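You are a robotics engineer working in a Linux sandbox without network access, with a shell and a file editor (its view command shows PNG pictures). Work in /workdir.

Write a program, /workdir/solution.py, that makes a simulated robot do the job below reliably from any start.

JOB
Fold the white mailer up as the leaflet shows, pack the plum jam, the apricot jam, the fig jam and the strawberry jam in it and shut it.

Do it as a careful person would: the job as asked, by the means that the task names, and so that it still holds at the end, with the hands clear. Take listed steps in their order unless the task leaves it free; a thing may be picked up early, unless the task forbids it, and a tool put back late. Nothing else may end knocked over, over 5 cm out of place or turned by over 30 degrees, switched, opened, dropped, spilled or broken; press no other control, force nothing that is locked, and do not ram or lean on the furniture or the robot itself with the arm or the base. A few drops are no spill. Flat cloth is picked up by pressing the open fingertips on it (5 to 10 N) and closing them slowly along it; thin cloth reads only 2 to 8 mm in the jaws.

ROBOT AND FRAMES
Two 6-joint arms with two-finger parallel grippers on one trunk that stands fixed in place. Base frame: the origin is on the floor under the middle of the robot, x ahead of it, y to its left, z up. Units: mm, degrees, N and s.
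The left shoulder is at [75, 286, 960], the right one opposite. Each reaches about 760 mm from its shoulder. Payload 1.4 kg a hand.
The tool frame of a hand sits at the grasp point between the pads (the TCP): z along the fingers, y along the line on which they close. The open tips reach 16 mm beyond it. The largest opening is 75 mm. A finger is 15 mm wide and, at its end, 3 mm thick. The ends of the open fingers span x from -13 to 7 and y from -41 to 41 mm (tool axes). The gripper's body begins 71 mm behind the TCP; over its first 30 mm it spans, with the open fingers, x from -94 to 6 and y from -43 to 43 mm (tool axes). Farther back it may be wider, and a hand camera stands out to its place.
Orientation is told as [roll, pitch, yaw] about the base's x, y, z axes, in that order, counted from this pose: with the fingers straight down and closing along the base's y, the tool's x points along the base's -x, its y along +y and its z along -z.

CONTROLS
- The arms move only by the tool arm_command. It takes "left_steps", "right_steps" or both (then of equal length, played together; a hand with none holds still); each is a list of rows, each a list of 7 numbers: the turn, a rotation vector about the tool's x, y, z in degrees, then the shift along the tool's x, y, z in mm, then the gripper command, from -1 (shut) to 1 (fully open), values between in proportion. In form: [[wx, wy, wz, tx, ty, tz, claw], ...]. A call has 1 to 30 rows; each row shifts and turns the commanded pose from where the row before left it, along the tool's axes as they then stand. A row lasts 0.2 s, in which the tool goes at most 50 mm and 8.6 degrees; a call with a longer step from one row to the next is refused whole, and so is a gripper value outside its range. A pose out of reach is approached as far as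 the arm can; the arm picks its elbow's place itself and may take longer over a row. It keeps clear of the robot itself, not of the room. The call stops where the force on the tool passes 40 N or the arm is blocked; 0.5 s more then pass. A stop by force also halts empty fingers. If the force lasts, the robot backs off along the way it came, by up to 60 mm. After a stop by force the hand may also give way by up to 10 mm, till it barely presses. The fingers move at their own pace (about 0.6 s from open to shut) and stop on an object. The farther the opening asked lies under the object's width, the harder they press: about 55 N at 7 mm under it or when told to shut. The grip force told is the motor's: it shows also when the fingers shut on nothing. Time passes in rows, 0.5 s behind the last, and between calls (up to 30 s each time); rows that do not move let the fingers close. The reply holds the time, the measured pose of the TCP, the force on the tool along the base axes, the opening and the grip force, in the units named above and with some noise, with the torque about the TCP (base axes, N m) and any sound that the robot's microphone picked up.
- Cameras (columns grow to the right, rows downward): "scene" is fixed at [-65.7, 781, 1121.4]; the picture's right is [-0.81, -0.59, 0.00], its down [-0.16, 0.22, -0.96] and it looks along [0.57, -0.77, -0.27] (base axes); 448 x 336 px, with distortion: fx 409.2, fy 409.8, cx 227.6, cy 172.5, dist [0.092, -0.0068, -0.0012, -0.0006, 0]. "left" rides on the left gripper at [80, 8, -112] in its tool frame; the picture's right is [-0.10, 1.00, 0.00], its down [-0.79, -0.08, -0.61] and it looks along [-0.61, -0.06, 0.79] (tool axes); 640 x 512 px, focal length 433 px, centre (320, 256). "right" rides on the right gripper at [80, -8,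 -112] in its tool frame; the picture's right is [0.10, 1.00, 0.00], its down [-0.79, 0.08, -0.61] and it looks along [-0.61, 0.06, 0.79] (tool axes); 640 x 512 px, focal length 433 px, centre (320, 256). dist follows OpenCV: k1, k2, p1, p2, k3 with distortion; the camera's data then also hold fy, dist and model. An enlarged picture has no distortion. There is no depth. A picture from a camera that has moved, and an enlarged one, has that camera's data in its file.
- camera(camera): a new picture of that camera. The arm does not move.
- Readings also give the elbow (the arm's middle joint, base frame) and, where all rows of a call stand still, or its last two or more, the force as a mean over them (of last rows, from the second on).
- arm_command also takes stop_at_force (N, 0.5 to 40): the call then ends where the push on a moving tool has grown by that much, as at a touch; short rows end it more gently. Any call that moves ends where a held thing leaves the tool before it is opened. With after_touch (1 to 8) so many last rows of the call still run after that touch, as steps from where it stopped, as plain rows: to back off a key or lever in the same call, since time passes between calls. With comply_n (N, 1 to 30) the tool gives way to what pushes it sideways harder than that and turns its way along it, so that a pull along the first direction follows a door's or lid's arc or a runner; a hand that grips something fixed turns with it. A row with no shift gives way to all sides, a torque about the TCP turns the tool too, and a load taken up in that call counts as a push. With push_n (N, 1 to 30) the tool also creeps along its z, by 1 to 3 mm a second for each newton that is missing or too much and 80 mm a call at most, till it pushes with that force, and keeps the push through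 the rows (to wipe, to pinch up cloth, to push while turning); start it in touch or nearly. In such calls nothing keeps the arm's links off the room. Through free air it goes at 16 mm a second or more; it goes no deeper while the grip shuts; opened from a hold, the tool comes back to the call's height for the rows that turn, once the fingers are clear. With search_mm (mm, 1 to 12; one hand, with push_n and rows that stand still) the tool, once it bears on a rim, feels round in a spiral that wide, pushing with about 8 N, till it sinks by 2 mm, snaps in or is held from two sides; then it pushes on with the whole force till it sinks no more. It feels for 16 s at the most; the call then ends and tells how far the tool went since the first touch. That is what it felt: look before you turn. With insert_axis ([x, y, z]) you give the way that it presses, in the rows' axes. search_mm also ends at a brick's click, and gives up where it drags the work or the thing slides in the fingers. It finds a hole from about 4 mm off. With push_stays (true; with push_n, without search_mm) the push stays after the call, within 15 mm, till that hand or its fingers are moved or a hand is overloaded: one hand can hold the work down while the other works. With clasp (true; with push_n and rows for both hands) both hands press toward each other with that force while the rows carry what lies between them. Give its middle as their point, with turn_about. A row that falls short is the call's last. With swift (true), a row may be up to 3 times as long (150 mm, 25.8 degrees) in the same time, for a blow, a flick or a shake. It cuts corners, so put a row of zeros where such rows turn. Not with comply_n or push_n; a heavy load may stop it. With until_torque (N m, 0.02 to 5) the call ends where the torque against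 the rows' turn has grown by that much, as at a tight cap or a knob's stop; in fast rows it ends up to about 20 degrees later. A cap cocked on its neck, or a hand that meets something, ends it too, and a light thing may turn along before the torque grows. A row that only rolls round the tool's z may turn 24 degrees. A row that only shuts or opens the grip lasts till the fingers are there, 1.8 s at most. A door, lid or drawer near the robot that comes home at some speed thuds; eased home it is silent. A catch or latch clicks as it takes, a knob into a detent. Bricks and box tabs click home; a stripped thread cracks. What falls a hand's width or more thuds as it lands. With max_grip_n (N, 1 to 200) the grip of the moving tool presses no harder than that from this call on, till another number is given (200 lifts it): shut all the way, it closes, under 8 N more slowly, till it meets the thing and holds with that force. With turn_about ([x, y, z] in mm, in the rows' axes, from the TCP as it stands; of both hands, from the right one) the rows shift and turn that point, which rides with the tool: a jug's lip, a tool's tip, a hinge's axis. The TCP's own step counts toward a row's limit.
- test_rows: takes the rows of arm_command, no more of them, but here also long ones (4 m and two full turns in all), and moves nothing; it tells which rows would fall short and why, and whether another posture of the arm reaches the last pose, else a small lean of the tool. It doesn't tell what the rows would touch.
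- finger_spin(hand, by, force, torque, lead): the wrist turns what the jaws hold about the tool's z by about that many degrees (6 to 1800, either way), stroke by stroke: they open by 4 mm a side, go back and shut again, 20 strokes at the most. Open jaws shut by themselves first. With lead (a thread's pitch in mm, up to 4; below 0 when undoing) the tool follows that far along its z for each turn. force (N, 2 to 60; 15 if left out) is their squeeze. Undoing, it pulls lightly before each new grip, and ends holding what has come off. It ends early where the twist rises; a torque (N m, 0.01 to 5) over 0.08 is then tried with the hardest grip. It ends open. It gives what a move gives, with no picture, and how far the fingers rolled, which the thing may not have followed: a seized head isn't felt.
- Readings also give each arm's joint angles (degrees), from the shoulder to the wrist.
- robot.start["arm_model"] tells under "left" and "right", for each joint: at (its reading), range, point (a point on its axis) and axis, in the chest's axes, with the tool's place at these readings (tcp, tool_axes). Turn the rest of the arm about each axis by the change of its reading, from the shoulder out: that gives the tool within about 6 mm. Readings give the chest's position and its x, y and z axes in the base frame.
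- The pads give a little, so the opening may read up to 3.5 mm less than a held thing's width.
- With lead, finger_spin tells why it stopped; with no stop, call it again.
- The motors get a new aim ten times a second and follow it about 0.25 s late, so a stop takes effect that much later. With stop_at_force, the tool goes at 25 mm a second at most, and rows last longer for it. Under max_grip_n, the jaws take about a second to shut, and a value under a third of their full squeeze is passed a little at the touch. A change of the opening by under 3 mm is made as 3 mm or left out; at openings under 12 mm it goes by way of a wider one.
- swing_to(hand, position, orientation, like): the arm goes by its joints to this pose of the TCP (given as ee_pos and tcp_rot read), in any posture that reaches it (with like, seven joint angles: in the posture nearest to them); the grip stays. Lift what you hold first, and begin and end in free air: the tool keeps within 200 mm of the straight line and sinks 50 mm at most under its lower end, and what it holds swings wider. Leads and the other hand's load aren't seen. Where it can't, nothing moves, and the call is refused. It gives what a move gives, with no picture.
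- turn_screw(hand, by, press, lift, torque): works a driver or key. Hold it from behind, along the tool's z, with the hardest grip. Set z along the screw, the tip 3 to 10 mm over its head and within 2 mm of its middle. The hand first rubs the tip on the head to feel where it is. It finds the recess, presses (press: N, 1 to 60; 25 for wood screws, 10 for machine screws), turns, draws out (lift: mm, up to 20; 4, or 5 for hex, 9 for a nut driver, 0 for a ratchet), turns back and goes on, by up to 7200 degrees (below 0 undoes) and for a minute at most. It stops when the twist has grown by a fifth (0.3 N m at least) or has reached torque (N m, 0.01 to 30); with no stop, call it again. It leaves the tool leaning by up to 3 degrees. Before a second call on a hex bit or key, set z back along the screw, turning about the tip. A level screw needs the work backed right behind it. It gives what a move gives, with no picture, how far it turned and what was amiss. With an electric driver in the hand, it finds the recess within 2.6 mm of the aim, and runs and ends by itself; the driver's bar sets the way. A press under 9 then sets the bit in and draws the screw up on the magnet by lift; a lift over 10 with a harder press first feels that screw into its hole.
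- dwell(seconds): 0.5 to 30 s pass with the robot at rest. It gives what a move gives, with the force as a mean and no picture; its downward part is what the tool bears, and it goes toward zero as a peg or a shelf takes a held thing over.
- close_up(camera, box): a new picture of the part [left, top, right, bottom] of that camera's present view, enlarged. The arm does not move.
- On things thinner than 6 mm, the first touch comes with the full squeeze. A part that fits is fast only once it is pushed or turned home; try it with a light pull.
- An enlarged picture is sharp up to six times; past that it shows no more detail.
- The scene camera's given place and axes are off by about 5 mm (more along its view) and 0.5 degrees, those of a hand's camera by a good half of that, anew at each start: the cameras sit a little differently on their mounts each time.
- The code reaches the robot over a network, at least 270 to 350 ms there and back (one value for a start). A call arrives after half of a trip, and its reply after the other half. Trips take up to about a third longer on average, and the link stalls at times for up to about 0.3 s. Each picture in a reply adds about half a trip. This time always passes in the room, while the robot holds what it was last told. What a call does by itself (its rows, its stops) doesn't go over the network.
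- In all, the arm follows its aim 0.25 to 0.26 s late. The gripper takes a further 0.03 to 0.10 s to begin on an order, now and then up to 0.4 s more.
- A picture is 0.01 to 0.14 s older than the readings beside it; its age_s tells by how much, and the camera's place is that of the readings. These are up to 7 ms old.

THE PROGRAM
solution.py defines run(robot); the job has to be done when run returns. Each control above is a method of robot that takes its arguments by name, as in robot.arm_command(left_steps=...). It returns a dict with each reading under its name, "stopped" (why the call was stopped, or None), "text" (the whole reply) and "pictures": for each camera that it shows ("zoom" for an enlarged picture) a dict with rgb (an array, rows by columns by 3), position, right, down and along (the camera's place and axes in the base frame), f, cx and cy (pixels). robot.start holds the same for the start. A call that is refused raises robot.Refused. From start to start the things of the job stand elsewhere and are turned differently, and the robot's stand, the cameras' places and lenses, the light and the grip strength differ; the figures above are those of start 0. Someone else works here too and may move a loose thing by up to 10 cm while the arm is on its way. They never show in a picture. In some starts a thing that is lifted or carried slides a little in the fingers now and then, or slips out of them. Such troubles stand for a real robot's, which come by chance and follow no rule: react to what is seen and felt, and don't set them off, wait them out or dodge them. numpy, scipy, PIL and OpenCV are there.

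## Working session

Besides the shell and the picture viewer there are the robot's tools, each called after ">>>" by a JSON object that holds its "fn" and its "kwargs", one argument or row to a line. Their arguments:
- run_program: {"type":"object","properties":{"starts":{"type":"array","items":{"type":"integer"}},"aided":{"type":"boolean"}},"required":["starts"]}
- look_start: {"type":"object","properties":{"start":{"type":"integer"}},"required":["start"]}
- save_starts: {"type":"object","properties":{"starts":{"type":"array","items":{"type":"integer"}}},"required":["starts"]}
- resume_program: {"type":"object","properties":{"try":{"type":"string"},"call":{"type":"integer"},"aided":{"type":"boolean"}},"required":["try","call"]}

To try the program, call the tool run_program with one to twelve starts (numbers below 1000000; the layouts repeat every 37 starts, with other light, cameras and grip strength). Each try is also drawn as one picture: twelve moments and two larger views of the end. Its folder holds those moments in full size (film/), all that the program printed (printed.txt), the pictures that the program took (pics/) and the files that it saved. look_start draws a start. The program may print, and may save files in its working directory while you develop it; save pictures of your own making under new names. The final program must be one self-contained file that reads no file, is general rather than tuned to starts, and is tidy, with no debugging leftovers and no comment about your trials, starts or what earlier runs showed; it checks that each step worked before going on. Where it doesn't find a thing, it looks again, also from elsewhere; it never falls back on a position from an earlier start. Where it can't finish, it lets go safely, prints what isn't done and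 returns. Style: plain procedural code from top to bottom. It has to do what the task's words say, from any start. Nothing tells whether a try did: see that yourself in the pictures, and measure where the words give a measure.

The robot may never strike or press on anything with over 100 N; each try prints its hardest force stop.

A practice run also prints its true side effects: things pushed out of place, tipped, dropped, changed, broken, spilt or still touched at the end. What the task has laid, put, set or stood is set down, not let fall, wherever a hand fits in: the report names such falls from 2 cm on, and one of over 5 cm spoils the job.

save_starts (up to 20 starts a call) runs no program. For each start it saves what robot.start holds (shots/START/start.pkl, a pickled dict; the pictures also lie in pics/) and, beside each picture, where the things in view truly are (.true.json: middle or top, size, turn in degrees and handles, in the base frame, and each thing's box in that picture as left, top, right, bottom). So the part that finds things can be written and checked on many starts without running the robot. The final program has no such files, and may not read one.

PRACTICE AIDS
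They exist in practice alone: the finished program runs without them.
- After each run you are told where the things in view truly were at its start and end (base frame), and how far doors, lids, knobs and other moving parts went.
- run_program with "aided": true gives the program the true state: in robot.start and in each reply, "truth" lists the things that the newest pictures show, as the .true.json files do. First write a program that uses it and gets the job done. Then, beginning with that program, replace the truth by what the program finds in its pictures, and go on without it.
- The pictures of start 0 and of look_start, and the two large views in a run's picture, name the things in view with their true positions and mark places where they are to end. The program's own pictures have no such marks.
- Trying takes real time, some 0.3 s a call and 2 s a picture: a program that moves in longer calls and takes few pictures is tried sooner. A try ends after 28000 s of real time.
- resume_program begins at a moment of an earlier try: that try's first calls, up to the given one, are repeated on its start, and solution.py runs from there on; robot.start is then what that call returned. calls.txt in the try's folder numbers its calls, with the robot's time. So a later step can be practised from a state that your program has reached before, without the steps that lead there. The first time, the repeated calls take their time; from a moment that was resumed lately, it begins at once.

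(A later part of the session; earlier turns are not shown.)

```bash
cd /workdir; (timeout 400 python3 dev/replay.py runs/135_start307 > /tmp/replay307.out 2>&1; cp /tmp/replay/log.txt /tmp/log307.txt) & cat src/f_place.py; sed -n 150,295p runs/135_start307/calls.txt | cut -c1-150; wait
```

```text
# ---------------------------------------------------------------- trying again, and putting the mailer where a stroke can be done

# The flaps that can be raised from flat: a point on the crease, the way that the flap lies from there, and its depth.
FLAPS = {('wing', 1): ((186, 76.7), 90, 51.8), ('wing', -1): ((186, -76.7), -90, 51.8), 'tuck': ((231, 0), 0, 56),
         'front': ((-57.5, 0), 180, 62.5), ('inner', 1): ((0, 158), 90, 58), ('inner', -1): ((0, -158), -90, 58)}
WINGS = [('wing', 1), ('wing', -1)]


def clear_hands():
    for hand in sorted(SIDE, key=lambda hand: hand in S.holding):
        withdraw(hand)


def recover():
    """After an upset: lets go, and sees how things stand."""
    doubt(BOX, (10, 10, 4))
    unsure = [name for name in CREASES if spread(name) > 20]
    for search in [partial(survey, hand, unsure) for hand in SIDE] + [lambda: locate([S.x[BOX[:2]], *LIKELY])] * 2:
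        try:
            clear_hands()
            return search()
        except Upset:
            pass


def until(done, stroke, what, tries=4, passable=lambda: False):
    """Repeats a stroke, which is told the number of the try, till its work is seen to be done, or in the end passable."""
    for attempt in range(tries):
        if done():
            return
        try:
            stroke(attempt)
        except Upset:
            recover()
    if not done() and not passable():
        raise Unfinished(what)


def moved_with(points, place):
    """Where points that ride with the mailer come to when it is put at this place: x, y and azimuth."""
    return (points - box_frame(S.x)[0]) @ rot((place[2] - S.x[BOX[2]]) * UP).T + [*place[:2], TABLE]


def leeway(card, place, inset):
    """How far the mailer would be from other things at this place, and from coming within inset of the table's edge."""
    return min(to_things(moved_with(card, place)).min(), place[0] - S.edge - inset + 8)


def route(target):
    """Places for the mailer on its way to the target, bulging out where the straight way is not clear."""
    start, card, routes = S.x[BOX], card_points(S.x), []
    way = np.array([*(target - start)[:2], wrapped(target[2] - start[2])])
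    shares = np.linspace(0, 1, int(max(abs(way[2]) / 8, np.linalg.norm(way[:2]) / 30)) + 3)[:, None]
    for bulge in ((0, 0), (0, 40), (-40, 0), (40, 0), (-40, 50), (40, 50), (0, 90), (-50, 100), (50, 100)):
        places = start + shares * way + sin(180 * shares) * [*bulge, 0]
        routes.append((min(5, *(leeway(card, place, 30) for place in places[1:-1])) - np.hypot(*bulge) / 50, places))
    return max(routes, key=lambda pair: pair[0])[1]


def handles():
    """The flaps that stand firmly enough to drag the mailer by, as long as it is empty."""
    names = ['front'] if fold('back') > 20 else [*WINGS, 'front', 'tuck']
    return [name for name in names if 55 < fold(name) < 115 and S.free == SEATS]


def plan_slide(shift):
    def point(option, z=0, force=0, share=0):
        spot, yaw, lean = option
        azimuth = outward('left', world([*spot, 0])) - S.x[BOX[2]] + yaw
        result = at([*spot, CARD + z], tool_axes(azimuth, azimuth, lean), 70, 0, [0, 0, -force])
        result.p += share * shift
        return result

    options = [(abs(yaw) / 20 + abs(lean - 15) / 8 + np.hypot(spot[0] - 50, spot[1]) / 40, (spot, yaw, lean))
               for spot in product((50, 0, -35), (0, 45, -45)) for yaw in (0, -30, 30) for lean in (5, 15, 25, 35)]
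    return easiest('left', point, options, lambda P: [P(0, 14), P(90)], further=lambda P: [P(0, 14, 1), P(90, 0, 1)])


def slide(target):
    """Presses the open fingertips on the flat blank and slides it toward a place; it follows them most of the way."""
    shift = np.array([*(target - S.x[BOX[:2]]), 0])
    P = plan_slide(shift).point
    approach('left', lambda: P(90))
    move('left', [P(12), P(-1), P(0, 14)], 15, 2)
    way = [P(0, 14, 1), P(4, 0, 1), P(90, 0, 1)]
    S.x[BOX] += 0.7 * shift
    doubt(BOX, (30, 30, 10))
    move('left', way, 10)
    survey('left')


def plan_drag(hand, name, places):
    """Plans a drag through these places, or only through the first ones if the hand cannot follow so far.

    While they are open, the jaws stand wider by as much as the flap overhangs its crease.
    """
    crease, out, depth = FLAPS[name]
    angle = fold(name)

    def point(option, z=0, grip=2, shut=False, place=None):
        flip, slant, _ = option
        overhang = min(depth * cos(angle), 31) * (grip > 2)
        result = at(np.array([*crease, 22 + z]) + overhang / 2 * heading(out),
                    rot(slant * heading(out)) @ tool_axes(out + 90 * flip), grip + abs(overhang), shut=shut)
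        if place is not None:
            result.p, result.R = moved_with(result.p, place), rot((place[2] - S.x[BOX[2]]) * UP) @ result.R
        return result

    counts = {max(int(len(places) * share), 2) for share in (1, 0.75, 0.5, 0.3)}
    options = [(20 * (1 - count / len(places)) + abs(slant) / 6, (flip, slant, count))
               for flip in (1, -1) for slant in range(-36, 37, 6) for count in counts]
    plan = easiest(hand, point, options, lambda P: [P(0, 44), P(65, 44)],
                   further=lambda P: [P(z, place=place) for place in places[P.args[0][2] - 1:0:-2] for z in (0, 65)])
    plan.name = name
    return plan


def drag(target):
    """Drags the mailer by a standing flap toward a place, as far as one grip allows."""
    places = route(target)
    plan = max((plan_drag(hand, name, places) for hand in SIDE for name in handles()),
               key=lambda plan: plan.score + 3 * (plan.hand == 'left'))
    hand, P, places = plan.hand, plan.point, places[1:plan.option[2]]
    approach(hand, lambda: P(65, 44))
    move(hand, [P(0, 44)], 15)
    move(hand, [P(shut=True)], 15, 5, 30)
    if gap(hand) < 1.2:
        doubt(FOLD[plan.name], 25)
        raise Upset('the jaws missed the flap')
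    doubt(BOX, (30, 30, 10))
    move(hand, [P(2, shut=True, place=place) for place in places], 12, 2)
    S.x[BOX] = places[-1]
    move(hand, [P(), P(0, 40), P(0, 40), P(65, 44)], 15, 2, 200)
    check(hand, {})


def better_place(usual, planner, inset):
    """A place near the usual one at which the planner's strokes score well, or None if the present one will do.

    Where room is short even with the tray pushed off, it is sought on a closer grid too.
    """
    x, card = S.x, card_points(S.x)
    usual = np.array([max(usual[0], S.edge + inset), *usual[1:]])

    def remoteness(place):
        return np.linalg.norm(np.array([*(place - usual)[:2], wrapped(place[2] - usual[2])]) / [45, 55, 18])

    def merit(place):
        S.x = x.copy()
        S.x[BOX] = place
        score = min(planner().score, 11)
        S.x = x
        return score - remoteness(place)

    def search(best, target, middle, *steps):
        for place in sorted(middle + np.array(list(product(*steps))), key=remoteness):
            if 11 - remoteness(place) > best and remoteness(place) < max(6 - best / 2, 3) and leeway(card, place, inset) >= 7:
                best, target = max((best, target), (merit(place), place), key=lambda pair: pair[0])
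        return best, target

    best, target = search(merit(x[BOX]) + 2.5 + min(leeway(card, x[BOX], inset), 0), None, usual,
                          range(-120, 121, 30), range(-120, 161, 40), range(-60, 61, 15))
    if best < -4 and S.pushed:
        best, target = search(best, target, usual, range(-48, 49, 12), range(-48, 73, 12), range(-28, 29, 7))
    return search(best, target, usual if target is None else target, (-15, 0, 15), (-20, 0, 20), (-7, 0, 7))[1]


def push_tray():
    """Pushes the tray a little way off, with the open fingertips at its rim."""
    middle, axes = S.tray
    azimuth = (np.degrees(np.arctan2(axes[1, 0], axes[0, 0])) + 75) % 90 - 75

    def point(lean, ahead, z):
        R = tool_axes(azimuth, azimuth, lean)
        return aim((middle + (ahead - 90) * heading(azimuth) + z * UP - R @ [-7, 0, TIP], R), 70)

    P = easiest('right', point, [(abs(lean - 30) / 5, lean) for lean in range(25, 46, 5)],
                lambda P: [P(-18, 90), P(-18, 20)]).point
    park('left')
    go('right', P(-18, 90))
    S.pushed = True
    move('right', [P(-18, 8), P(-18, 8), P(34, 8), P(34, 8), P(18, 8), P(10, 110)], 8)
    find_tray()


def placed_for(usual, planner, inset=45):
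    """The planner's plan, after the mailer has been dragged to a better place for it, or the tray pushed off, if need be."""
    for _ in range(4):
        target = better_place(usual, planner, inset) if handles() else None
        if target is None:
            break
        drag(target)
    plan = planner()
    if plan.score < -4 and not S.pushed and S.free == SEATS and cdist([S.tray[0]], card_points(S.x)).min() < 170:
        push_tray()
        return placed_for(usual, planner, inset)
    if plan.score <= -15:
        raise Upset('a stroke cannot be reached')
    return plan


150 410.2 s camera
151 413.4 s arm_command
152 415.4 s arm_command
153 420.2 s arm_command
154 423.6 s arm_command
155 423.9 s camera
156 429.8 s arm_command
157 430.2 s camera
158 433.3 s arm_command
159 435.0 s arm_command
160 436.5 s arm_command
161 437.9 s arm_command
162 440.4 s arm_command
163 443.4 s arm_command
164 447.8 s arm_command
165 453.5 s arm_command
166 454.7 s arm_command
167 455.3 s camera
168 458.5 s arm_command
169 458.8 s camera
170 465.8 s arm_command
171 469.0 s arm_command
172 472.9 s arm_command
173 478.0 s arm_command
174 478.3 s camera
175 485.4 s arm_command
176 485.8 s camera
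177 488.9 s arm_command
178 490.7 s arm_command
179 492.4 s arm_command
180 493.9 s arm_command
181 496.4 s arm_command
182 499.9 s arm_command
183 504.2 s arm_command
184 509.9 s arm_command
185 510.3 s camera
186 513.2 s arm_command
187 513.6 s camera
188 520.1 s arm_command
189 523.4 s arm_command
190 527.5 s arm_command
191 532.2 s arm_command
192 532.6 s camera
193 536.6 s arm_command
194 536.9 s camera
195 541.8 s arm_command
196 547.6 s arm_command
197 551.7 s arm_command
198 552.9 s swing_to
199 553.2 s camera
200 558.6 s arm_command
201 560.7 s arm_command
202 562.8 s arm_command
203 564.7 s arm_command
204 566.8 s arm_command
205 568.8 s arm_command
206 574.5 s arm_command
207 576.2 s arm_command
208 580.1 s arm_command
209 580.5 s camera
210 588.0 s arm_command
211 591.8 s arm_command
212 594.5 s arm_command
213 594.8 s camera
214 597.8 s arm_command
215 599.9 s arm_command
216 605.2 s arm_command
217 608.1 s arm_command
218 608.5 s camera
219 613.8 s arm_command
220 619.5 s arm_command
221 623.3 s arm_command
222 623.7 s camera
223 626.7 s arm_command
224 631.2 s arm_command
225 631.6 s camera
226 634.5 s arm_command
227 636.6 s arm_command
228 641.6 s arm_command
229 644.5 s arm_command
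230 646.8 s arm_command
231 648.0 s arm_command
232 652.1 s arm_command
233 653.2 s arm_command
234 657.5 s arm_command
235 663.3 s arm_command
236 667.1 s arm_command
237 668.2 s swing_to
238 671.8 s arm_command
239 672.2 s camera
240 680.7 s arm_command
241 681.2 s camera
242 690.8 s arm_command
243 693.1 s arm_command
244 693.6 s camera
245 708.4 s arm_command
246 711.4 s arm_command
247 711.7 s camera
248 725.0 s arm_command
249 728.3 s arm_command
250 728.7 s camera
251 739.2 s arm_command
252 739.5 s camera
253 752.1 s arm_command
254 757.9 s arm_command
255 761.2 s arm_command
256 761.5 s camera
257 774.9 s arm_command
258 775.2 s camera
259 788.7 s arm_command
260 791.0 s arm_command
261 791.3 s camera
262 797.3 s arm_command
263 797.6 s camera
264 811.8 s arm_command
265 812.1 s camera
266 824.5 s arm_command
267 827.3 s arm_command
268 827.7 s camera
269 836.5 s arm_command
270 842.2 s arm_command
271 845.5 s arm_command
272 849.2 s arm_command
273 849.6 s camera
274 854.3 s arm_command
275 854.7 s camera
276 882.8 s arm_command
277 883.2 s camera
278 888.0 s arm_command
279 888.4 s camera
280 915.5 s arm_command
281 915.9 s camera
282 920.6 s arm_command
283 921.0 s camera
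284 940.4 s arm_command
285 940.8 s camera
286 945.5 s arm_command
287 945.9 s camera
288 973.2 s arm_command
289 973.5 s camera
290 978.1 s arm_command
291 978.4 s camera
292 1000.8 s arm_command
293 1001.1 s camera
294 1005.8 s arm_command
295 1006.2 s camera
```

```bash
cd /workdir; cat src/e_find.py
```

```text
# ---------------------------------------------------------------- finding things

JAR_TOP = TABLE + 52
LID_RADIUS = 18.8
YELLOW = np.array([-0.7, 1, -0.3])
# Marks on a jar's outline: how far toward the lid, the radius, the angle from the side that faces the eye, and whether on a rim.
JAR_MARKS = np.array([(*ring, angle, 1) for ring in ((23, LID_RADIUS), (12.8, 19), (-21, 19.5)) for angle in range(-72, 73, 16)]
                     + [(23, LID_RADIUS, angle, 1) for angle in range(116, 245, 16)]
                     + [(along, 21.5 if along < 10 else LID_RADIUS, angle, 0)
                        for along in range(-16, 21, 4) for angle in (-90, 90)])
SEATS = [(29, 32), (29, -32), (-22, 32), (-22, -32)]
LIKELY = [(420, 200), (420, 320), (400, 70), (520, 200), (320, 200)]
SURVEY = [(0, 0, 15, 310), (70, 0, 20, 290), (-70, 0, 20, 290), (0, 0, 35, 290), (60, 80, 25, 290), (-60, -80, 25, 290),
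          (0, 0, 0, 330)]


def vantage(hand, target, yaw, toward, lean, distance):
    """The way point from which the camera sees the target just beyond the fingertips, or nearly; angles count from outward."""
    azimuth = outward(hand, target)
    R = tool_axes(azimuth + yaw, azimuth + toward, lean)
    for nearer in range(0, 160, 20):
        p = target - nearer * heading(azimuth) - R @ (np.array([80, 0, -111]) + distance * np.array([-0.44, 0, 0.9]))
        if margin(hand, p, R) > 6 and room(hand, aim((p, R), 75), card_points(S.x), other_hand(hand), 0) > 15:
            return aim((p, R), 75)
    return None


def views_of(hand, target, postures):
    """Takes a picture of the target from each of these postures that can be had."""
    for posture in postures:
        point = vantage(hand, target, *posture)
        if point is not None:
            go(hand, point, rest=2)
            yield look(hand)


def follow(view):
    """Fits a view near the estimate, or farther off in case the mailer has been moved.

    With the elbow nearly straight the camera's place is too uncertain for that.
    """
    return view.q[2] > 35 and best_fit(view, [(S.x[BOX], 20, 6), (S.x[BOX], 60, 12), (S.x[BOX], 135, 30)])


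def see(view):
    """Follows the mailer in a view after it has been handled."""
    doubt(BOX, (4, 4, 1.5))
    for name, k in FOLD.items():
        if abs(fold(name)) > 10 and name not in S.locked:
            S.P[k, k] = max(S.P[k, k], 2.5 ** 2)
    return follow(view)


def survey(hand, names=()):
    """Looks from above, and then from elsewhere, till the mailer and the angles of these creases have been seen."""
    if OTHER[hand] not in S.holding:
        park(OTHER[hand])
    for view in views_of(hand, world([40, 0, 20]), SURVEY):
        if see(view) and all(spread(name) < 5 for name in names):
            return
    raise Upset('the mailer cannot be made out')


def check(hand, angles, give_or_take=30):
    """Sees what a stroke has made of these creases, which should now be near these angles."""
    for name, angle in angles.items():
        expect(FOLD[name], angle, give_or_take)
    if not see(look(hand)) or any(spread(name) > 5 for name in angles):
        survey(hand, angles)


def approach(hand, start):
    """Goes to where a stroke starts, and makes sure from there that the mailer is where it was planned for."""
    if OTHER[hand] not in S.holding:
        park(OTHER[hand])
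    planned = start()
    go(hand, planned, rest=2)
    if not see(look(hand)):
        survey(hand)
        go(hand, start())
    if np.linalg.norm(start().p - planned.p) > 25:
        raise Upset('the mailer has been moved')


def locate(targets):
    """Looks for the mailer at these places, whichever way it may lie, and takes the way that two views bear out best."""
    park('right')
    for target in targets:
        views = list(views_of('left', np.array([*target, TABLE]), [(0, 0, 5, 370), (70, 0, 15, 350)]))
        x, P, found = S.x, S.P, [(60, S.x, S.P)]
        for azimuth in range(0, 360 * bool(views), 40):
            S.x, S.P = x.copy(), P.copy()
            expect(BOX, (*target, azimuth), (200, 200, 90))
            if fit_view(views[0], 170, 20) > 0.5 and all(fit_view(view, 40, 8) > 0.5 for view in views[1:]):
                found.append((sum(support(S.x, view) for view in views), S.x, S.P))
        _, S.x, S.P = max(found, key=lambda fit: fit[0])
        if S.x is not x:
            S.x[BOX[2]] = wrapped(S.x[BOX[2]])
            return
    raise Unfinished('the mailer was not found')


def calibrate(hand):
    """Learns the arm's errors by looking at the flat blank in several postures."""
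    middle = world([20, 0, 0])
    middle[0] = np.clip(middle[0], 380, 450)
    if hand == 'left':
        postures = [(80, 0, 15, 240), (60, 90, 25, 240), (0, -90, 25, 240), (-80, 0, 10, 260), (-70, -90, 20, 220),
                    (0, 90, 25, 220), (0, 180, 10, 240), (0, 0, 25, 240)]
    else:
        middle[1] = min(middle[1] - 50, 200)
        postures = [(0, 0, 20, 300), (-90, 0, 30, 240), (-90, 0, 42, 220), (-50, 20, 35, 240), (50, -20, 35, 240),
                    (90, 0, 38, 240)]
    park(OTHER[hand])
    views = [view for view in views_of(hand, middle, postures) if follow(view)]
    if len(views) < 3:
        raise Unfinished(f'the {hand} camera does not show the blank')
    fit_fingertips(views)


def table_edge_in(view):
    """The x of the farthest line across the bare table at which the colour changes for good, or 0 if there is none."""
    xs = np.arange(120.0, S.x[BOX[0]] - 40, 2)
    x, y = np.meshgrid(xs, np.arange(-500.0, 700, 4))
    grid = np.dstack([x, y, np.full_like(x, TABLE)])
    bare = cdist(grid.reshape(-1, 3), card_points(S.x)[::3]).min(axis=1).reshape(x.shape) > 16
    pixels = project(view, camera_pose(S.x, view), grid)
    tones, seen = sample(view.tones, pixels) / [0.35, 0.2], bare & (sample(view.clear, pixels) > 0.99)
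    steps = [np.abs(np.roll(tones, k, axis=1) - np.roll(tones, -k, axis=1)).max(axis=2) for k in (2, 4)]
    seen = np.roll(seen, 4, axis=1) & np.roll(seen, -4, axis=1)
    shares = np.sum(np.clip(np.min(steps, axis=0), 0, 1) * seen, axis=0) / np.maximum(seen.sum(axis=0), 35)
    return xs[4:-4][shares[4:-4] > 0.85].max(initial=0)


def find_table_edge():
    """The x of the table's near edge, looked for on both sides of the blank."""
    edges = []
    for hand, s in SIDE.items():
        park(OTHER[hand])
        for x, yaw in ((230, 90), (310, 70)):
            target = np.array([x, S.x[BOX[1]] + 150 if s > 0 else -130, TABLE])
            edges += map(table_edge_in, views_of(hand, target, [(s * yaw, 0, 5, 320)]))
    return max(edges, default=0) or card_points(S.x)[:, 0].min() + 30


def lid_scores(view, middle, half):
    """A level millimetre grid round a point, and how much each of its places looks like the middle of an even, yellow disc."""
    steps = np.arange(-half - 32.0, half + 33)
    grid = np.stack(np.broadcast_arrays(middle[0] + steps, middle[1] + steps[:, None], middle[2]), axis=2)
    pixels = project(view, camera_pose(S.x, view), grid)
    colours = cv2.GaussianBlur(np.log(sample(view.rgb.astype(np.float32), pixels) + 12), (0, 0), 0.8)
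    seen = sample(view.clear, pixels) > 0.99
    dy, dx = np.gradient(colours, axis=(0, 1))
    slope = np.mean((dx + 1j * dy) ** 2, axis=2)
    edge, yellow = np.abs(slope) / (np.abs(slope) + 0.025 ** 2), colours @ YELLOW
    spokes = np.arange(-30, 31) + 1j * np.arange(-30, 31)[:, None]
    rim, disc, around = np.exp(-(np.abs(spokes) - LID_RADIUS) ** 2), np.abs(spokes) < 16, np.abs(np.abs(spokes) - 26) < 3

    def total(image, weights):
        return cv2.filter2D(np.float32(image * seen), -1, np.float32(weights), borderType=cv2.BORDER_CONSTANT)

    def mean(image, weights):
        return total(image, weights) / np.maximum(total(1, weights), 0.1 * weights.sum())

    roundness = sum(total(edge * wave(k * np.angle(slope)), rim * wave(2 * k * np.angle(spokes)))
                    for k in (1, 2, 3) for wave in (np.cos, np.sin)) / (3 * rim.sum())
    scores = roundness - 0.3 * mean(edge, disc) + np.clip(mean(yellow, disc) - mean(yellow, around), 0, 0.1)
    return grid[32:-32, 32:-32].reshape(-1, 3), scores[32:-32, 32:-32].ravel()


def lids_in(view, middle, half):
    """The middles of the lids of standing jars that a view shows within so far of a place.

    The round corners of the mailer's flaps look a little like lids, and so does the lid's end of a lying jar.
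    """
    (places, scores), lids, eye = lid_scores(view, [*middle[:2], JAR_TOP], half + 18), [], camera_pose(S.x, view)[0]
    while scores.max() > 0.26:
        lid, weak = places[scores.argmax()], scores.max() < 0.4
        scores -= np.interp(np.linalg.norm(places - lid, axis=1), [36, 37, 55, 56], [1, 0.12, 0.12, 0])
        if (np.abs(lid[:2] - middle[:2]).max() > half
                or first_panel(panel_poses(S.x), eye, lid[None] - eye)[0][0] in family('lid')):
            continue
        if not weak or lying_near(view, np.array([*lid[:2], TABLE + 24, 0]), 51, 180)[0] < 0.58:
            lids.append(lid[:2])
    return lids


def lid_near(view, place):
    """The middle of the lid that a close view shows at about this place, or None. Its size there tells its height."""
    rises, found = np.arange(-20.0, 11), []
    for rise in rises:
        places, scores = lid_scores(view, [*place[:2], JAR_TOP + rise], 32)
        found.append([*places[scores.argmax()], scores.max()])
    lids, scores = np.array(found)[:, :3], np.array(found)[:, 3]
    return np.average(lids, axis=0, weights=np.exp(scores / 0.03 - ((rises + 3) / 8) ** 2)) if scores.max() > 0.22 else None


def packed_jars():
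    return [world([*seat, 0])[:2] for seat in SEATS if seat not in S.free]


def check_seats():
    """Sees which seats in the mailer are still free."""
    park('left')
    S.free = SEATS
    for view in islice(views_of('right', world([0, 0, 48]), SURVEY), 3):
        see(view)
        S.free = [seat for seat in S.free if not lids_in(view, world([*seat, 0]), 22)]
        if not S.free:
            return


def find_jars():
    """Looks over the right half of the table till it has seen all the jars standing that are not packed; gives its views."""
    park('left')
    S.jars, views = [], []
    for posture in ((0, 0, 0, 300), (50, 0, 15, 300), (-50, 0, 15, 300), (0, 0, 30, 300)):
        for place in ((500, -200), (450, -320), (500, -70), (600, -200), (420, 20)):
            for view in views_of('right', np.array([*place, JAR_TOP]), [posture]):
                views.append(view)
                for lid in lids_in(view, place, 270):
                    if all(np.linalg.norm(lid - jar) > 32 for jar in S.jars + packed_jars()):
                        S.jars.append(lid)
                if len(S.jars) >= len(S.free):
                    return views
    return views


def find_tray():
    """Finds the middle and the axes of the square tray from the four jars that stand on it."""
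    find_jars()
    if len(S.jars) < 4:
        raise Upset('not all the jars were seen')
    sides = [complex(*(a - b)) for a, b in product(S.jars, S.jars) if 60 < np.linalg.norm(a - b) < 100]
    S.tray = np.array([*np.mean(S.jars, axis=0), TABLE]), rot(np.angle(sum(side ** 4 for side in sides), deg=True) / 4 * UP)


def lying_scores(view, jars, blur):
    """How well a view bears out that a jar lies at each of these places: x, y, z and the azimuth of its lid."""
    camera = camera_pose(S.x, view)
    colours = cv2.GaussianBlur(np.log(view.rgb.astype(np.float32) + 12), (0, 0), 0.9)
    dy, dx = np.gradient(colours, axis=(0, 1))
    slope = np.mean((dx + 1j * dy) ** 2, axis=2)
    slope *= view.clear / (np.abs(slope) + 0.02 ** 2)
    field = cv2.GaussianBlur(np.float32(np.dstack([slope.real, slope.imag, colours @ YELLOW])), (0, 0), blur)
    along, radius, angle, rim = JAR_MARKS.T
    marks, ways = np.c_[along, radius * cos(angle), radius * sin(angle)], np.c_[1 - rim, -rim * sin(angle), rim * cos(angle)]
    bands = [np.c_[np.full(10, height), marks[:10, 1:]] for height in (18, 0, -14)]
    scores = []
    for some in np.array_split(jars, len(jars) // 20000 + 1):
        axis, to_eye = np.c_[cos(some[:, 3]), sin(some[:, 3]), np.zeros(len(some))], camera[0] - some[:, :3]
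        side = np.cross(axis, to_eye)
        side /= np.linalg.norm(side, axis=1)[:, None]
        axes = np.stack([axis, np.cross(side, axis), side], axis=1)
        pixels, ahead, *rings = (project(view, camera, some[:, None, :3] + points @ axes)
                                 for points in (marks, marks + ways, *bands))
        values, way = sample(field, pixels), 2 * np.arctan2(*(ahead - pixels).T[::-1]).T
        edges = -values[..., 0] * np.cos(way) - values[..., 1] * np.sin(way)
        shown = (np.abs(angle) <= 90) | (np.sum(axis * to_eye, axis=1) > 30)[:, None]
        lid, waist, foot = (sample(field, ring)[..., 2].mean(axis=1) for ring in rings)
        scores.append(np.average(edges, axis=1, weights=shown) + np.clip(lid - (waist + foot) / 2, -0.15, 0.15) / 2)
    return np.concatenate(scores)


def lying_near(view, jar, half, turn):
    """The score and the place of the lying jar that fits a view best within so many mm and degrees of this one."""
    stages = [([np.arange(-half, half + 1, 3)] * 2 + [[0], np.arange(-turn, turn + 1, 15)], 2.5)]
    stages += [(np.outer([1, 1, 1.5, 3], step * np.arange(-2, 3)), blur) for step, blur in ((1.5, 1.5), (0.7, 1.0))]
    for steps, blur in stages:
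        jars = jar + np.array(list(product(*steps)))
        scores = lying_scores(view, jars, blur)
        jar = jars[scores.argmax()]
    return scores.max(), jar


def find_fallen_jar(views):
    """The place of a jar that lies on its side. What looks most like one in these views is looked at closely."""
    places = np.array(list(product(np.arange(S.edge, 760, 4), np.arange(-560, 260, 4), [TABLE + 24])))
    places = places[cdist(places[:, :2], [(0, 0), *S.jars, *packed_jars()]).min(axis=1) > 36]
    suspects = []
    for view in views:
        camera = camera_pose(S.x, view)
        seen = (sample(view.clear, project(view, camera, places)) > 0.99) & (np.linalg.norm(places - camera[0], axis=1) < 450)
        jars = np.array([(*place, azimuth) for place in places[seen] for azimuth in range(0, 360, 20)])
        suspects.append(lying_near(view, jars[lying_scores(view, jars, 2.0).argmax()], 0, 0))
    suspects.sort(key=lambda pair: -pair[0])
    suspects = [jar for k, (_, jar) in enumerate(suspects)
                if all(np.linalg.norm((jar - other)[:2]) > 30 for _, other in suspects[:k])]
    for jar in suspects[:4]:
        postures = [(yaw, 0, lean, 210) for lean in (20, 35) for yaw in (0, 60, -60)]
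        fits = [lying_near(view, jar, 30, 180) for view in islice(views_of('right', jar[:3], postures), 3)]
        best, jar = max(fits, key=lambda pair: pair[0], default=(0, jar))
        if best > 0.47 and sum(score > 0.42 and np.abs(wrapped(seen - jar)).max() < 20 for score, seen in fits) >= 2:
            return jar
    raise Unfinished('a jar was not found')
```

```bash
cd /workdir; tail -5 /tmp/replay307.out; wc -l /tmp/log307.txt; tail -80 /tmp/log307.txt | cut -c1-260; ls runs/135_start307/pics | grep png | tail -40 | tr '\n' ' '
```

```text
Stopped because 'left_joint angles'. Not done: folding the mailer up, packing the jars, shutting the lid.
243 /tmp/log307.txt
   !! 90 click
  . 90  l [140. -77. -40.] F [0. 0. 0.] g 53.8 8 
   !! 91 click
  . 91  l [133. -69. -36.] F [0. 0. 0.] g 53.715790391363726 8 
   !! 92 click
  . 92  l [137. -49. -51.] F [0. 0. 0.] g 52.44509553176832 8 
   !! 93 click
  . 93  l [ 185. -103.   70.] F [0. 0. 0.] g 75.0 8 
  pic 115_left.json off plan 157 dz 18.4 dxy [-140.   74.] 
  fit 94 l [0.07, 0.38, 0.96]  moved [97. 49. -0.] wR=24~30/nan?
   !! 95 click
  pic 118_left.json off plan 286 dz -84.1 dxy [260. -75.] 
  fit 96 l [0.98]  moved [-0.  2.  0.] wR=4~2/nan?
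== 96 t0 lift_flap l 13 [1, 20] wR 1 [346. 214.  19.]
   !! 97 click
  . 97  l [ 187. -120.   75.] F [0. 0. 0.] g 75.0 8 
  pic 127_left.json off plan 19 dz 4.9 dxy [  7. -16.] 
  fit 98 l [0.55, 0.5, 0.52]  moved [-3. -3. -0.]
   !! 99 click
  . 99  l [ 187. -101.   12.] F [0. 0. 0.] g 75.0 8 
   !! 100 click
  . 100  l [183. -97.  -3.] F [0. 0. 0.] g 75.0 8 
   !! 101 click
  . 101  l [182. -97.  -5.] F [0. 0. 0.] g 75.0 8 
   !! 102 click
  . 102  l [182. -97.  -7.] F [0. 0. 0.] g 75.0 8 
   !! 103 click
  . 103  l [184. -89.  -4.] F [0. 0. 0.] g 53.8 8 
   !! 104 click
  . 104  l [163. -86. -24.] F [0. 0. 0.] g 53.8 8 
   !! 105 click
  . 105  l [157. -75. -18.] F [0. 0. 0.] g 53.715790391363726 8 
   !! 106 click
  . 106  l [157. -49. -32.] F [0. 0. 0.] g 52.395128460162454 8 
   !! 107 click
  . 107  l [191. -91.  73.] F [0. 0. 0.] g 75.0 8 
  pic 129_left.json off plan 15 dz 3.2 dxy [ 1. 14.] 
  fit 108 l [0.96]  moved [-2.  1. -0.] wR=28~2/nan?
== 108 t0 fold_flap l 10 [1, 15] wR [349. 210.  21.]
   !! 109 click
  . 109  l [185. -95.  88.] F [0. 0. 0.] g 75.0 8 
  pic 135_left.json off plan 18 dz 15.5 dxy [ 0. -3.] 
  fit 110 l [0.58, 0.58, 0.58]  moved [2. 2. 0.]
   !! 111 click
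   !! 112 click
  . 112  l [167. -39. -27.] F [0. 0. 0.] g 38.34609749227374 8 
   !! 113 click
  . 113  l [171. -33. -34.] F [0. 0. 0.] g 7.0 8 
   !! 114 click
  . 114  l [184. -58.  86.] F [0. 0. 0.] g 75.0 8 
  pic 138_left.json off plan 32 dz -5.4 dxy [-18.  29.] 
  fit 115 l [0.96]  moved [-3. -1.  0.] wR=84~1/nan?
== 115 t0 press_flap l 9 [1, 35] wR [351. 211.  20.]
   !! 116 click
  . 116  l [185. -65.  93.] F [0. 0. 0.] g 75.0 8 
  pic 142_left.json off plan 9 dz 6.0 dxy [ 2. -8.] 
  fit 117 l [0.72]  moved [-2.  4. -1.]
   !! 118 click
  . 118  l [153. -52. -16.] F [0. 0. 0.] g 75.0 8 
   !! 119 click
  . 119  l [120.   8. -39.] F [0. 0. 0.] g 19.631513494362842 8 
   !! 120 click
  . 120  l [186. -61.  94.] F [0. 0. 0.] g 75.0 8 
  pic 145_left.json off plan 141 dz -4.0 dxy [-40. 134.] 
  fit 121 l [0.73]  moved [ 2. -1.  1.] wR=95~4/nan?
== 121 t0 drag [385 240   8] [355. 209.  20.]
   !! 122 click
  . 122  l [184.  76.  86.] F [0. 0. 0.] g 44.92847360362396 8 
  pic 150_left.json off plan 55 dz 2.1 dxy [54. -4.] 
  fit 123 l [0.18, 0.93]  moved [-49.  22.  -1.] wR=96~3/nan?
   !! UPSET 123 the mailer has been moved in ['raise_flap', 'until', 'stroke', 'placed_for', 'drag', 'approach']
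== 123 t0 recover [384. 239.   8.]
   !! ERROR Traceback (most recent call last):
  File "<string>", line 2393, in run
  File "<string>", line 2293, in run
  File "<string>", line 1243, in clear_hands
  File "<string>", line 921, in withdraw
KeyError: 'left_joint angles'

== end 123 None 
189_left.png 191_left.png 202_left.png 205_left.png 210_left.png 213_left.png 222_left.png 225_left.png 230_left.png 232_left.png 238_right.png 249_right.png 253_left.png 259_left.png 263_right.png 266_left.png 281_left.png 284_left.png 287_left.png 290_left.png 294_left.png 296_left.png 300_right.png 303_right.png 306_right.png 308_right.png 310_right.png 314_right.png 319_left.png 321_left.png 324_left.png 326_left.png 328_left.png 330_left.png 333_left.png 335_left.png 337_left.png 339_left.png 342_left.png 344_left.png 
```

```bash
cd /workdir; python3 - <<'E'
from PIL import Image, ImageDraw
R='runs/135_start307/'
ns=['249_right','253_left','259_left','263_right','266_left','281_left','284_left','287_left','290_left']
W=Image.new('RGB',(640*3,512*3))
for i,n in enumerate(ns):
    im=Image.open(R+'pics/'+n+'.png').convert('RGB'); ImageDraw.Draw(im).text((5,5),n,fill=(255,0,0)); W.paste(im,(640*(i%3),512*(i//3)))
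W.resize((1536,1229)).save('/tmp/a307.png')
E
ls runs/135_start307/pics | grep png | tr '\n' ' '; cat src/d_move.py
```

```text
000_left.png 000_right.png 000_scene.png 006_left.png 009_left.png 012_left.png 014_left.png 017_left.png 019_left.png 022_left.png 025_left.png 027_left.png 030_left.png 035_right.png 038_right.png 040_right.png 043_right.png 046_right.png 048_right.png 055_left.png 057_left.png 063_right.png 065_right.png 068_right.png 070_right.png 073_right.png 077_left.png 088_left.png 091_left.png 099_left.png 102_left.png 107_left.png 109_left.png 115_left.png 118_left.png 127_left.png 129_left.png 135_left.png 138_left.png 142_left.png 145_left.png 150_left.png 152_left.png 161_left.png 164_left.png 169_left.png 171_left.png 181_left.png 184_left.png 189_left.png 191_left.png 202_left.png 205_left.png 210_left.png 213_left.png 222_left.png 225_left.png 230_left.png 232_left.png 238_right.png 249_right.png 253_left.png 259_left.png 263_right.png 266_left.png 281_left.png 284_left.png 287_left.png 290_left.png 294_left.png 296_left.png 300_right.png 303_right.png 306_right.png 308_right.png 310_right.png 314_right.png 319_left.png 321_left.png 324_left.png 326_left.png 328_left.png 330_left.png 333_left.png 335_left.png 337_left.png 339_left.png 342_left.png 344_left.png # ---------------------------------------------------------------- moving

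def aim(pose, grip, force=(0, 0, 0), off=(0, 0, TIP), shut=False):
    """A way point: the true pose, the opening, and the force to give there at a point of the tool.

    With shut the jaws are told to close all the way, and the opening is the one that they should stop at.
    """
    return SimpleNamespace(p=np.asarray(pose[0], float), R=pose[1], grip=grip, force=np.asarray(force, float),
                           off=np.asarray(off, float), shut=shut)


def at(point, axes, grip=0.0, finger=0, force=(0, 0, 0), shut=False):
    """A way point told in the mailer's frame: where the fingertips are, or the inner edge of one of them."""
    A = box_frame(S.x)[1]
    R = A @ axes
    off = [0, finger * (grip / 2 + 0.7), TIP]
    return aim((world(point) - R @ off, R), grip, A @ np.asarray(force, float), off, shut)


def on(panel, angles, point, axes, grip, force=(0, 0, 0), shut=False):
    """A way point that rides with a panel when the creases stand at these angles; told as for the flat blank."""
    R, t = panel_frames({**folds(S.x), **angles})[panel]
    return at(t + R @ np.asarray(point, float), R @ axes, grip, 0, force, shut)


def shifted(point, shift):
    return aim((point.p + shift, point.R), point.grip, shut=point.shut)


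def take_reading(reply):
    """Keeps a reply, and follows the way that each joint last moved and what that does to its play."""
    S.reading = reply
    S.clicked |= 'click' in reply['text']
    for hand in SIDE:
        q = read_joints(hand)
        kept = np.ones(len(S.x))
        kept[ARM[hand][PLAY]] = np.exp(-np.abs(q - S.joints[hand]) / 30)
        S.x = S.x * kept
        S.P = S.P * np.outer(kept, kept) + np.diag((1 - kept ** 2) * PLAY_SPREAD ** 2)
        S.way[hand] = np.clip(S.way[hand] + (q - S.joints[hand]) / 0.4, -1, 1)
        S.joints[hand] = q


def felt(hand):
    return np.linalg.norm(S.reading[hand + '_contact_force'])


def borne(hand):
    """How hard the hand is pushed upward."""
    return S.reading[hand + '_contact_force'][2]


def squeeze(hand):
    return S.reading[hand + '_finger_force']


def lag(hand):
    return np.linalg.norm(true_pose(hand)[0] - S.aim[hand].p)


def forget_aim(hand):
    """After a stop the commanded pose is no longer known, and is reckoned from the readings."""
    q = read_joints(hand)
    p, _, points, axes = chain(hand, q)
    load = torques(points, axes, p, S.reading[hand + '_contact_force']) + axes @ S.reading[hand + '_ft_torque']
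    S.command[hand], S.reckoned[hand] = chain(hand, q - MOTOR_GIVE * load)[:2], True
    S.aim[hand] = aim(true_pose(hand), S.aim[hand].grip, shut=S.aim[hand].shut)


def claw(point):
    return -1.0 if point.shut else float(np.clip(point.grip / 37.5 - 1, -1, 1))


def rows_through(hand, points):
    """Rows for arm_command, with the arm's errors and its give under each point's force allowed for."""
    rows, way, last = [], S.way[hand], joints_for(hand, S.aim[hand].p, S.aim[hand].R)[0]
    for point in points:
        q = joints_for(hand, point.p, point.R)[0]
        way, last = np.clip(way + (q - last) / 0.4, -1, 1), q
        give = np.degrees(torques(*chain(hand, q)[2:], point.p + point.R @ point.off, point.force) / JOINT_STIFFNESS)
        p, R = chain(hand, q - joint_error(S.x, hand, gravity(hand, q), way) + give + FRICTION_LAG * way)[:2]
        p0, R0 = S.command[hand]
        turn, shift = rot_vector(R0.T @ R), p - p0
        count = int(max(np.linalg.norm(turn) / 8.5, np.linalg.norm(shift) / 49)) + 1
        for k in range(count):
            rows.append([*(turn / count).tolist(), *((R0 @ rot(turn * k / count)).T @ shift / count).tolist(), claw(point)])
        S.command[hand], S.aim[hand] = (p, R), point
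    return rows


def between(last, points, step):
    """The way points with straight steps of at most this length filled in."""
    out = []
    for point in points:
        turn = rot_vector(last.R.T @ point.R)
        count = int(max(np.linalg.norm(point.p - last.p) / step, np.linalg.norm(turn) / min(7, step / 2),
                        np.linalg.norm(point.force - last.force) / 3)) + 1
        for share in np.arange(1, count + 1) / count:
            p, grip, force, off = (a + (b - a) * share for a, b in (
                (last.p, point.p), (last.grip, point.grip), (last.force, point.force), (last.off, point.off)))
            out.append(aim((p, last.R @ rot(turn * share)), grip, force, off, point.shut))
        last = point
    return out


def within_reach(hand, point):
    """The way point, drawn in a little toward the shoulder if it would straighten the elbow."""
    q, spare = joints_for(hand, point.p, point.R)
    shoulder, _, wrist = chain(hand, q)[2][1:4]
    p = point.p + np.clip(SPARE - spare, 0, 15) * (shoulder - wrist) / np.linalg.norm(shoulder - wrist)
    if margin(hand, p, point.R) < -1:
        raise Upset('a way point is out of reach')
    return aim((p, point.R), point.grip, point.force, point.off, point.shut)


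def send(rows, grip_limit=None):
    """Runs these rows of each hand."""
    limit = {'max_grip_n': grip_limit} if grip_limit else {}
    take_reading(S.robot.arm_command(**{hand + '_steps': own for hand, own in rows.items()}, **limit))
    for hand in SIDE:
        if S.reading['stopped'] or f'{hand} hand out of reach' in S.reading['text']:
            forget_aim(hand)


def drive(ways, step=30.0, rest=1, grip_limit=None):
    """Takes one hand or both through their way points, with some rows of rest at the end.

    A hand that holds the mailer down takes up its push again after a stop. Card that comes out of the jaws is no
    reason to give up, as long as no jar is being carried.
    """
    ways = {hand: [within_reach(hand, point) for point in between(S.aim[hand], points, step)] for hand, points in ways.items()}
    count = max(map(len, ways.values())) + rest
    ways = {hand: points + points[-1:] * (count - len(points)) for hand, points in ways.items()}
    done = 0
    while done < count:
        for hand, point in S.holding.items():
            if hand not in ways and S.aim[hand] is not point:
                send({hand: rows_through(hand, [point])})
        rows = {hand: rows_through(hand, points[done:done + 24])[:30] for hand, points in ways.items()}
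        length, aims = max(map(len, rows.values())), dict(S.aim)
        send({hand: own + [[0.0] * 6 + own[-1][6:]] * (length - len(own)) for hand, own in rows.items()}, grip_limit)
        row = re.search(r'stopped in row (\d+).*left the tool', S.reading['text'])
        if row and not S.carrying:
            done += max(int(row[1]) - 1, 1)
        elif S.reading['stopped'] or any(np.linalg.norm(S.aim[hand].p - aims[hand].p) > 20 for hand in ways):
            raise Upset('the arm was stopped')
        else:
            done += 24


def move(hand, points, step=30.0, rest=1, grip_limit=None):
    drive({hand: points}, step, rest, grip_limit)


def set_jaws(hand, opening):
    """Moves the jaws alone."""
    last = S.aim[hand]
    S.aim[hand] = aim((last.p, last.R), opening, last.force, last.off)
    send({hand: [[0.0] * 6 + [claw(S.aim[hand])]] * 7}, 200)


# ---------------------------------------------------------------- choosing postures and ways

def card_points(x):
    return on_panels(panel_poses(x), SPOTS[:, 0].astype(int), np.c_[SPOTS[:, 1:], np.zeros(len(SPOTS))])


def bulks(hand, points):
    return np.vstack([bulk(hand, point.p, point.R, point.grip) for point in points])


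def to_things(points):
    """How far these points are from the robot's stand, the leaflet, the tray and the jars.

    The leaflet may be anywhere beyond the blank, except where a jar is being fetched from.
    """
    height = points[:, 2] - TABLE
    gaps = [np.maximum(points[:, 0] - 130, height - 130),
            np.maximum(S.far + 0.3 * height - points[:, 0], 110 - np.linalg.norm(points[:, :2] - S.fetching, axis=1))]
    if S.tray is not None:
        gaps.append(np.maximum(np.abs((points - S.tray[0]) @ S.tray[1])[:, :2].max(axis=1) - 90, height - 12))
    gaps += [np.maximum(np.linalg.norm(points[:, :2] - jar, axis=1) - 28, height - 56) for jar in S.jars]
    return np.min(gaps, axis=0)


def room(hand, point, card, other=None, first=FINGERS):
    """The room that the hand has at a way point. The fingers may touch the card unless first is 0.

    Where the hand presses down, how far that is from the table's edge counts as room too.
    """
    balls = bulk(hand, point.p, point.R, point.grip)
    places, gaps = balls[:, :3], to_things(balls[:, :3])
    gaps[first:] = np.min([gaps[first:], places[first:, 2] - TABLE - 2, cdist(places[first:], card).min(axis=1)], axis=0)
    if other is not None:
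        gaps = np.minimum(gaps, (cdist(places, other[:, :3]) - other[:, 3]).min(axis=1) - 32)
    pressing = [point.p[0] + point.R[0] @ [point.off[0], s * point.grip / 2, point.off[2]] - S.edge
                for s in (1, -1) if point.force[2] < -10]
    return min([np.min(gaps - balls[:, 3]), *pressing])


def easiest(hand, point, options, keys, other=None, further=lambda P: []):
    """Plans a stroke: of the (cost, option) pairs it takes the one whose key way points are best reached and have room.

    point(option, ...) makes the stroke's way points; keys and further list some, given that function with the option
    filled in. At the further ones the card will have moved. A score of 14 is the best; under 0 the stroke may well fail.
    """
    card, best = card_points(S.x), (-15.0, 0, options[0][1])
    for cost, option in sorted(options, key=lambda pair: pair[0]):
        if 14 - cost <= best[0]:
            break
        P, reach, tight = partial(point, option), 14, 0
        checks = [(key, card) for key in keys(P)] + [(key, [[0, 0, 0]]) for key in further(P)]
        for key, _ in checks:
            spare = margin(hand, key.p, key.R)
            reach = min(reach, spare - 3 * max(4 - spare, 0))
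            if reach - cost <= best[0]:
                break
        for key, obstacle in checks:
            if reach + tight - cost <= best[0]:
                break
            tight = min(tight, room(hand, key, obstacle, other) - 8)
        if reach + tight - cost > best[0]:
            best = (reach + tight - cost, cost, option)
    P = partial(point, best[2])
    return SimpleNamespace(hand=hand, score=best[0] + 0.6 * best[1], option=best[2], point=P,
                           bulk=bulks(hand, keys(P) + further(P)))


def other_hand(hand):
    return bulks(OTHER[hand], [S.aim[OTHER[hand]]])


def swing(hand, start, end):
    """Way points that turn the joints evenly from one way point to another."""
    first, last = joints_for(hand, start.p, start.R)[0], joints_for(hand, end.p, end.R)[0]
    count = int(np.abs(last - first).max() / 5) + 1
    return [aim(chain(hand, q)[:2], end.grip, shut=end.shut) for q in np.linspace(first, last, count + 1)[1:-1]] + [end]


def settle(hand, p, R):
    """Has the robot itself take the arm to this pose of its readings, in the usual posture; the command is then known."""
    like = np.insert(joints_for(hand, p, R)[0], 2, 0)
    try:
        take_reading(S.robot.swing_to(hand=hand, position=p.tolist(), orientation=roll_pitch_yaw(R).tolist(), like=like.tolist()))
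    except S.robot.Refused:
        return
    S.command[hand], S.reckoned[hand] = (p, R), False
    if S.reading['stopped']:
        forget_aim(hand)


def home(hand):
    return aim((np.array([290, 470 * SIDE[hand], 980]), tool_axes(10 * SIDE[hand])), 75)


def go(hand, point, rest=1):
    """Goes through free air to a way point, by as high a way as it takes to keep clear, or else round by its resting place."""
    start, card, other, ways = S.aim[hand], card_points(S.x), other_hand(hand), []
    need = min(20, *(room(hand, end, card, other, 0) - 2 for end in (start, point)))
    for lift in (0, 40, 80, 130):
        ends = [shifted(end, UP * min(lift, max(TABLE + 90 + lift - end.p[2], 0))) for end in (start, point)]
        if lift == 0 or all(margin(hand, end.p, end.R) >= min(margin(hand, low.p, low.R), 3)
                            for end, low in zip(ends, (start, point))):
            way = [ends[0], *swing(hand, *ends), point] if lift else swing(hand, start, point)
            ways.append((min(room(hand, step, card, other, 0) for step in way), way))
            if ways[-1][0] >= need:
                break
    else:
        aside = aim((home(hand).p, home(hand).R), point.grip, shut=point.shut)
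        way = swing(hand, start, aside) + swing(hand, aside, point)
        ways.append((min(need, *(room(hand, step, card, other, 0) for step in way)) - 8, way))
    move(hand, max(ways, key=lambda pair: pair[0])[1], rest=rest)
    if S.reckoned[hand]:
        settle(hand, *S.command[hand])


def park(hand):
    if np.linalg.norm(S.aim[hand].p - home(hand).p) > 30:
        go(hand, home(hand))


def withdraw(hand):
    """Lets go of whatever the hand is at, and draws it back along its fingers and up; a straight elbow is bent first."""
    S.holding.pop(hand, None)
    for _ in range(3):
        if S.reading[hand + '_joint angles'][3] < 20:
            p, R = true_pose(hand)
            settle(hand, p + 90 * UP - 70 * heading(outward(hand, p)), R)
        last = S.aim[hand] = aim(true_pose(hand), gap(hand))
        if last.p[2] > TABLE + 165:
            return
        eased = aim((last.p + 2 * UP, last.R), min(last.grip + 16, 75))
        back = shifted(eased, 35 * UP - 35 * last.R[:, 2])
        high = shifted(back, UP * max(TABLE + 170 - back.p[2], 0))
        try:
            return move(hand, [eased] * 4 + [point for point in (back, high) if margin(hand, point.p, point.R) > 0], 12, 1, 200)
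        except Upset:
            pass
```

View /tmp/a307.png

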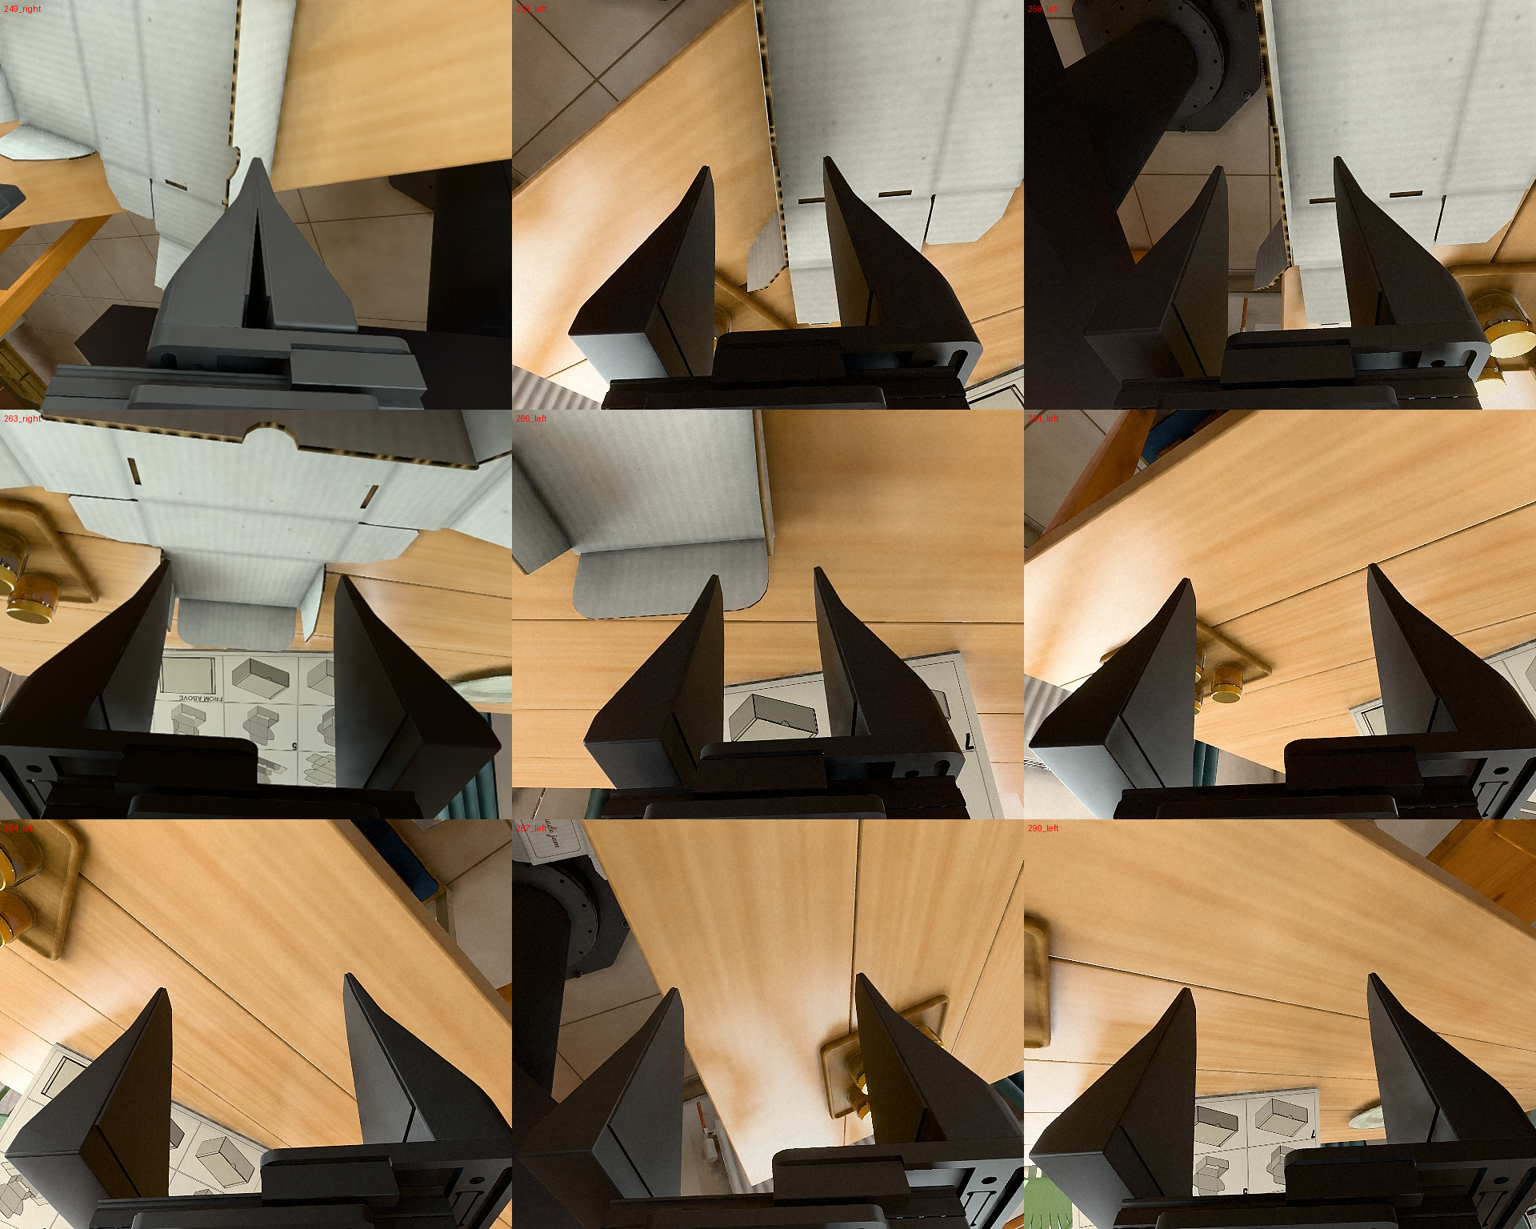

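```bash
cd /workdir; python3 - <<'E'
from PIL import Image, ImageDraw
R='runs/135_start307/'
ns=['pics/294_left','pics/300_right','pics/303_right','pics/306_right','pics/314_right','film/09_642s','film/10_940s','film/11_1007s','film/08_513s']
W=Image.new('RGB',(640*3,512*3))
for i,n in enumerate(ns):
    im=Image.open(R+n+'.png').convert('RGB'); print(im.size); im=im.resize((640,int(640*im.size[1]/im.size[0]))); ImageDraw.Draw(im).text((5,5),n,fill=(255,0,0)); W.paste(im,(640*(i%3),512*(i//3)))
W.resize((1536,1229)).save('/tmp/b307.png')
E
```

```text
(640, 512)
(640, 512)
(640, 512)
(640, 512)
(640, 512)
(640, 400)
(640, 400)
(640, 400)
(640, 400)
```

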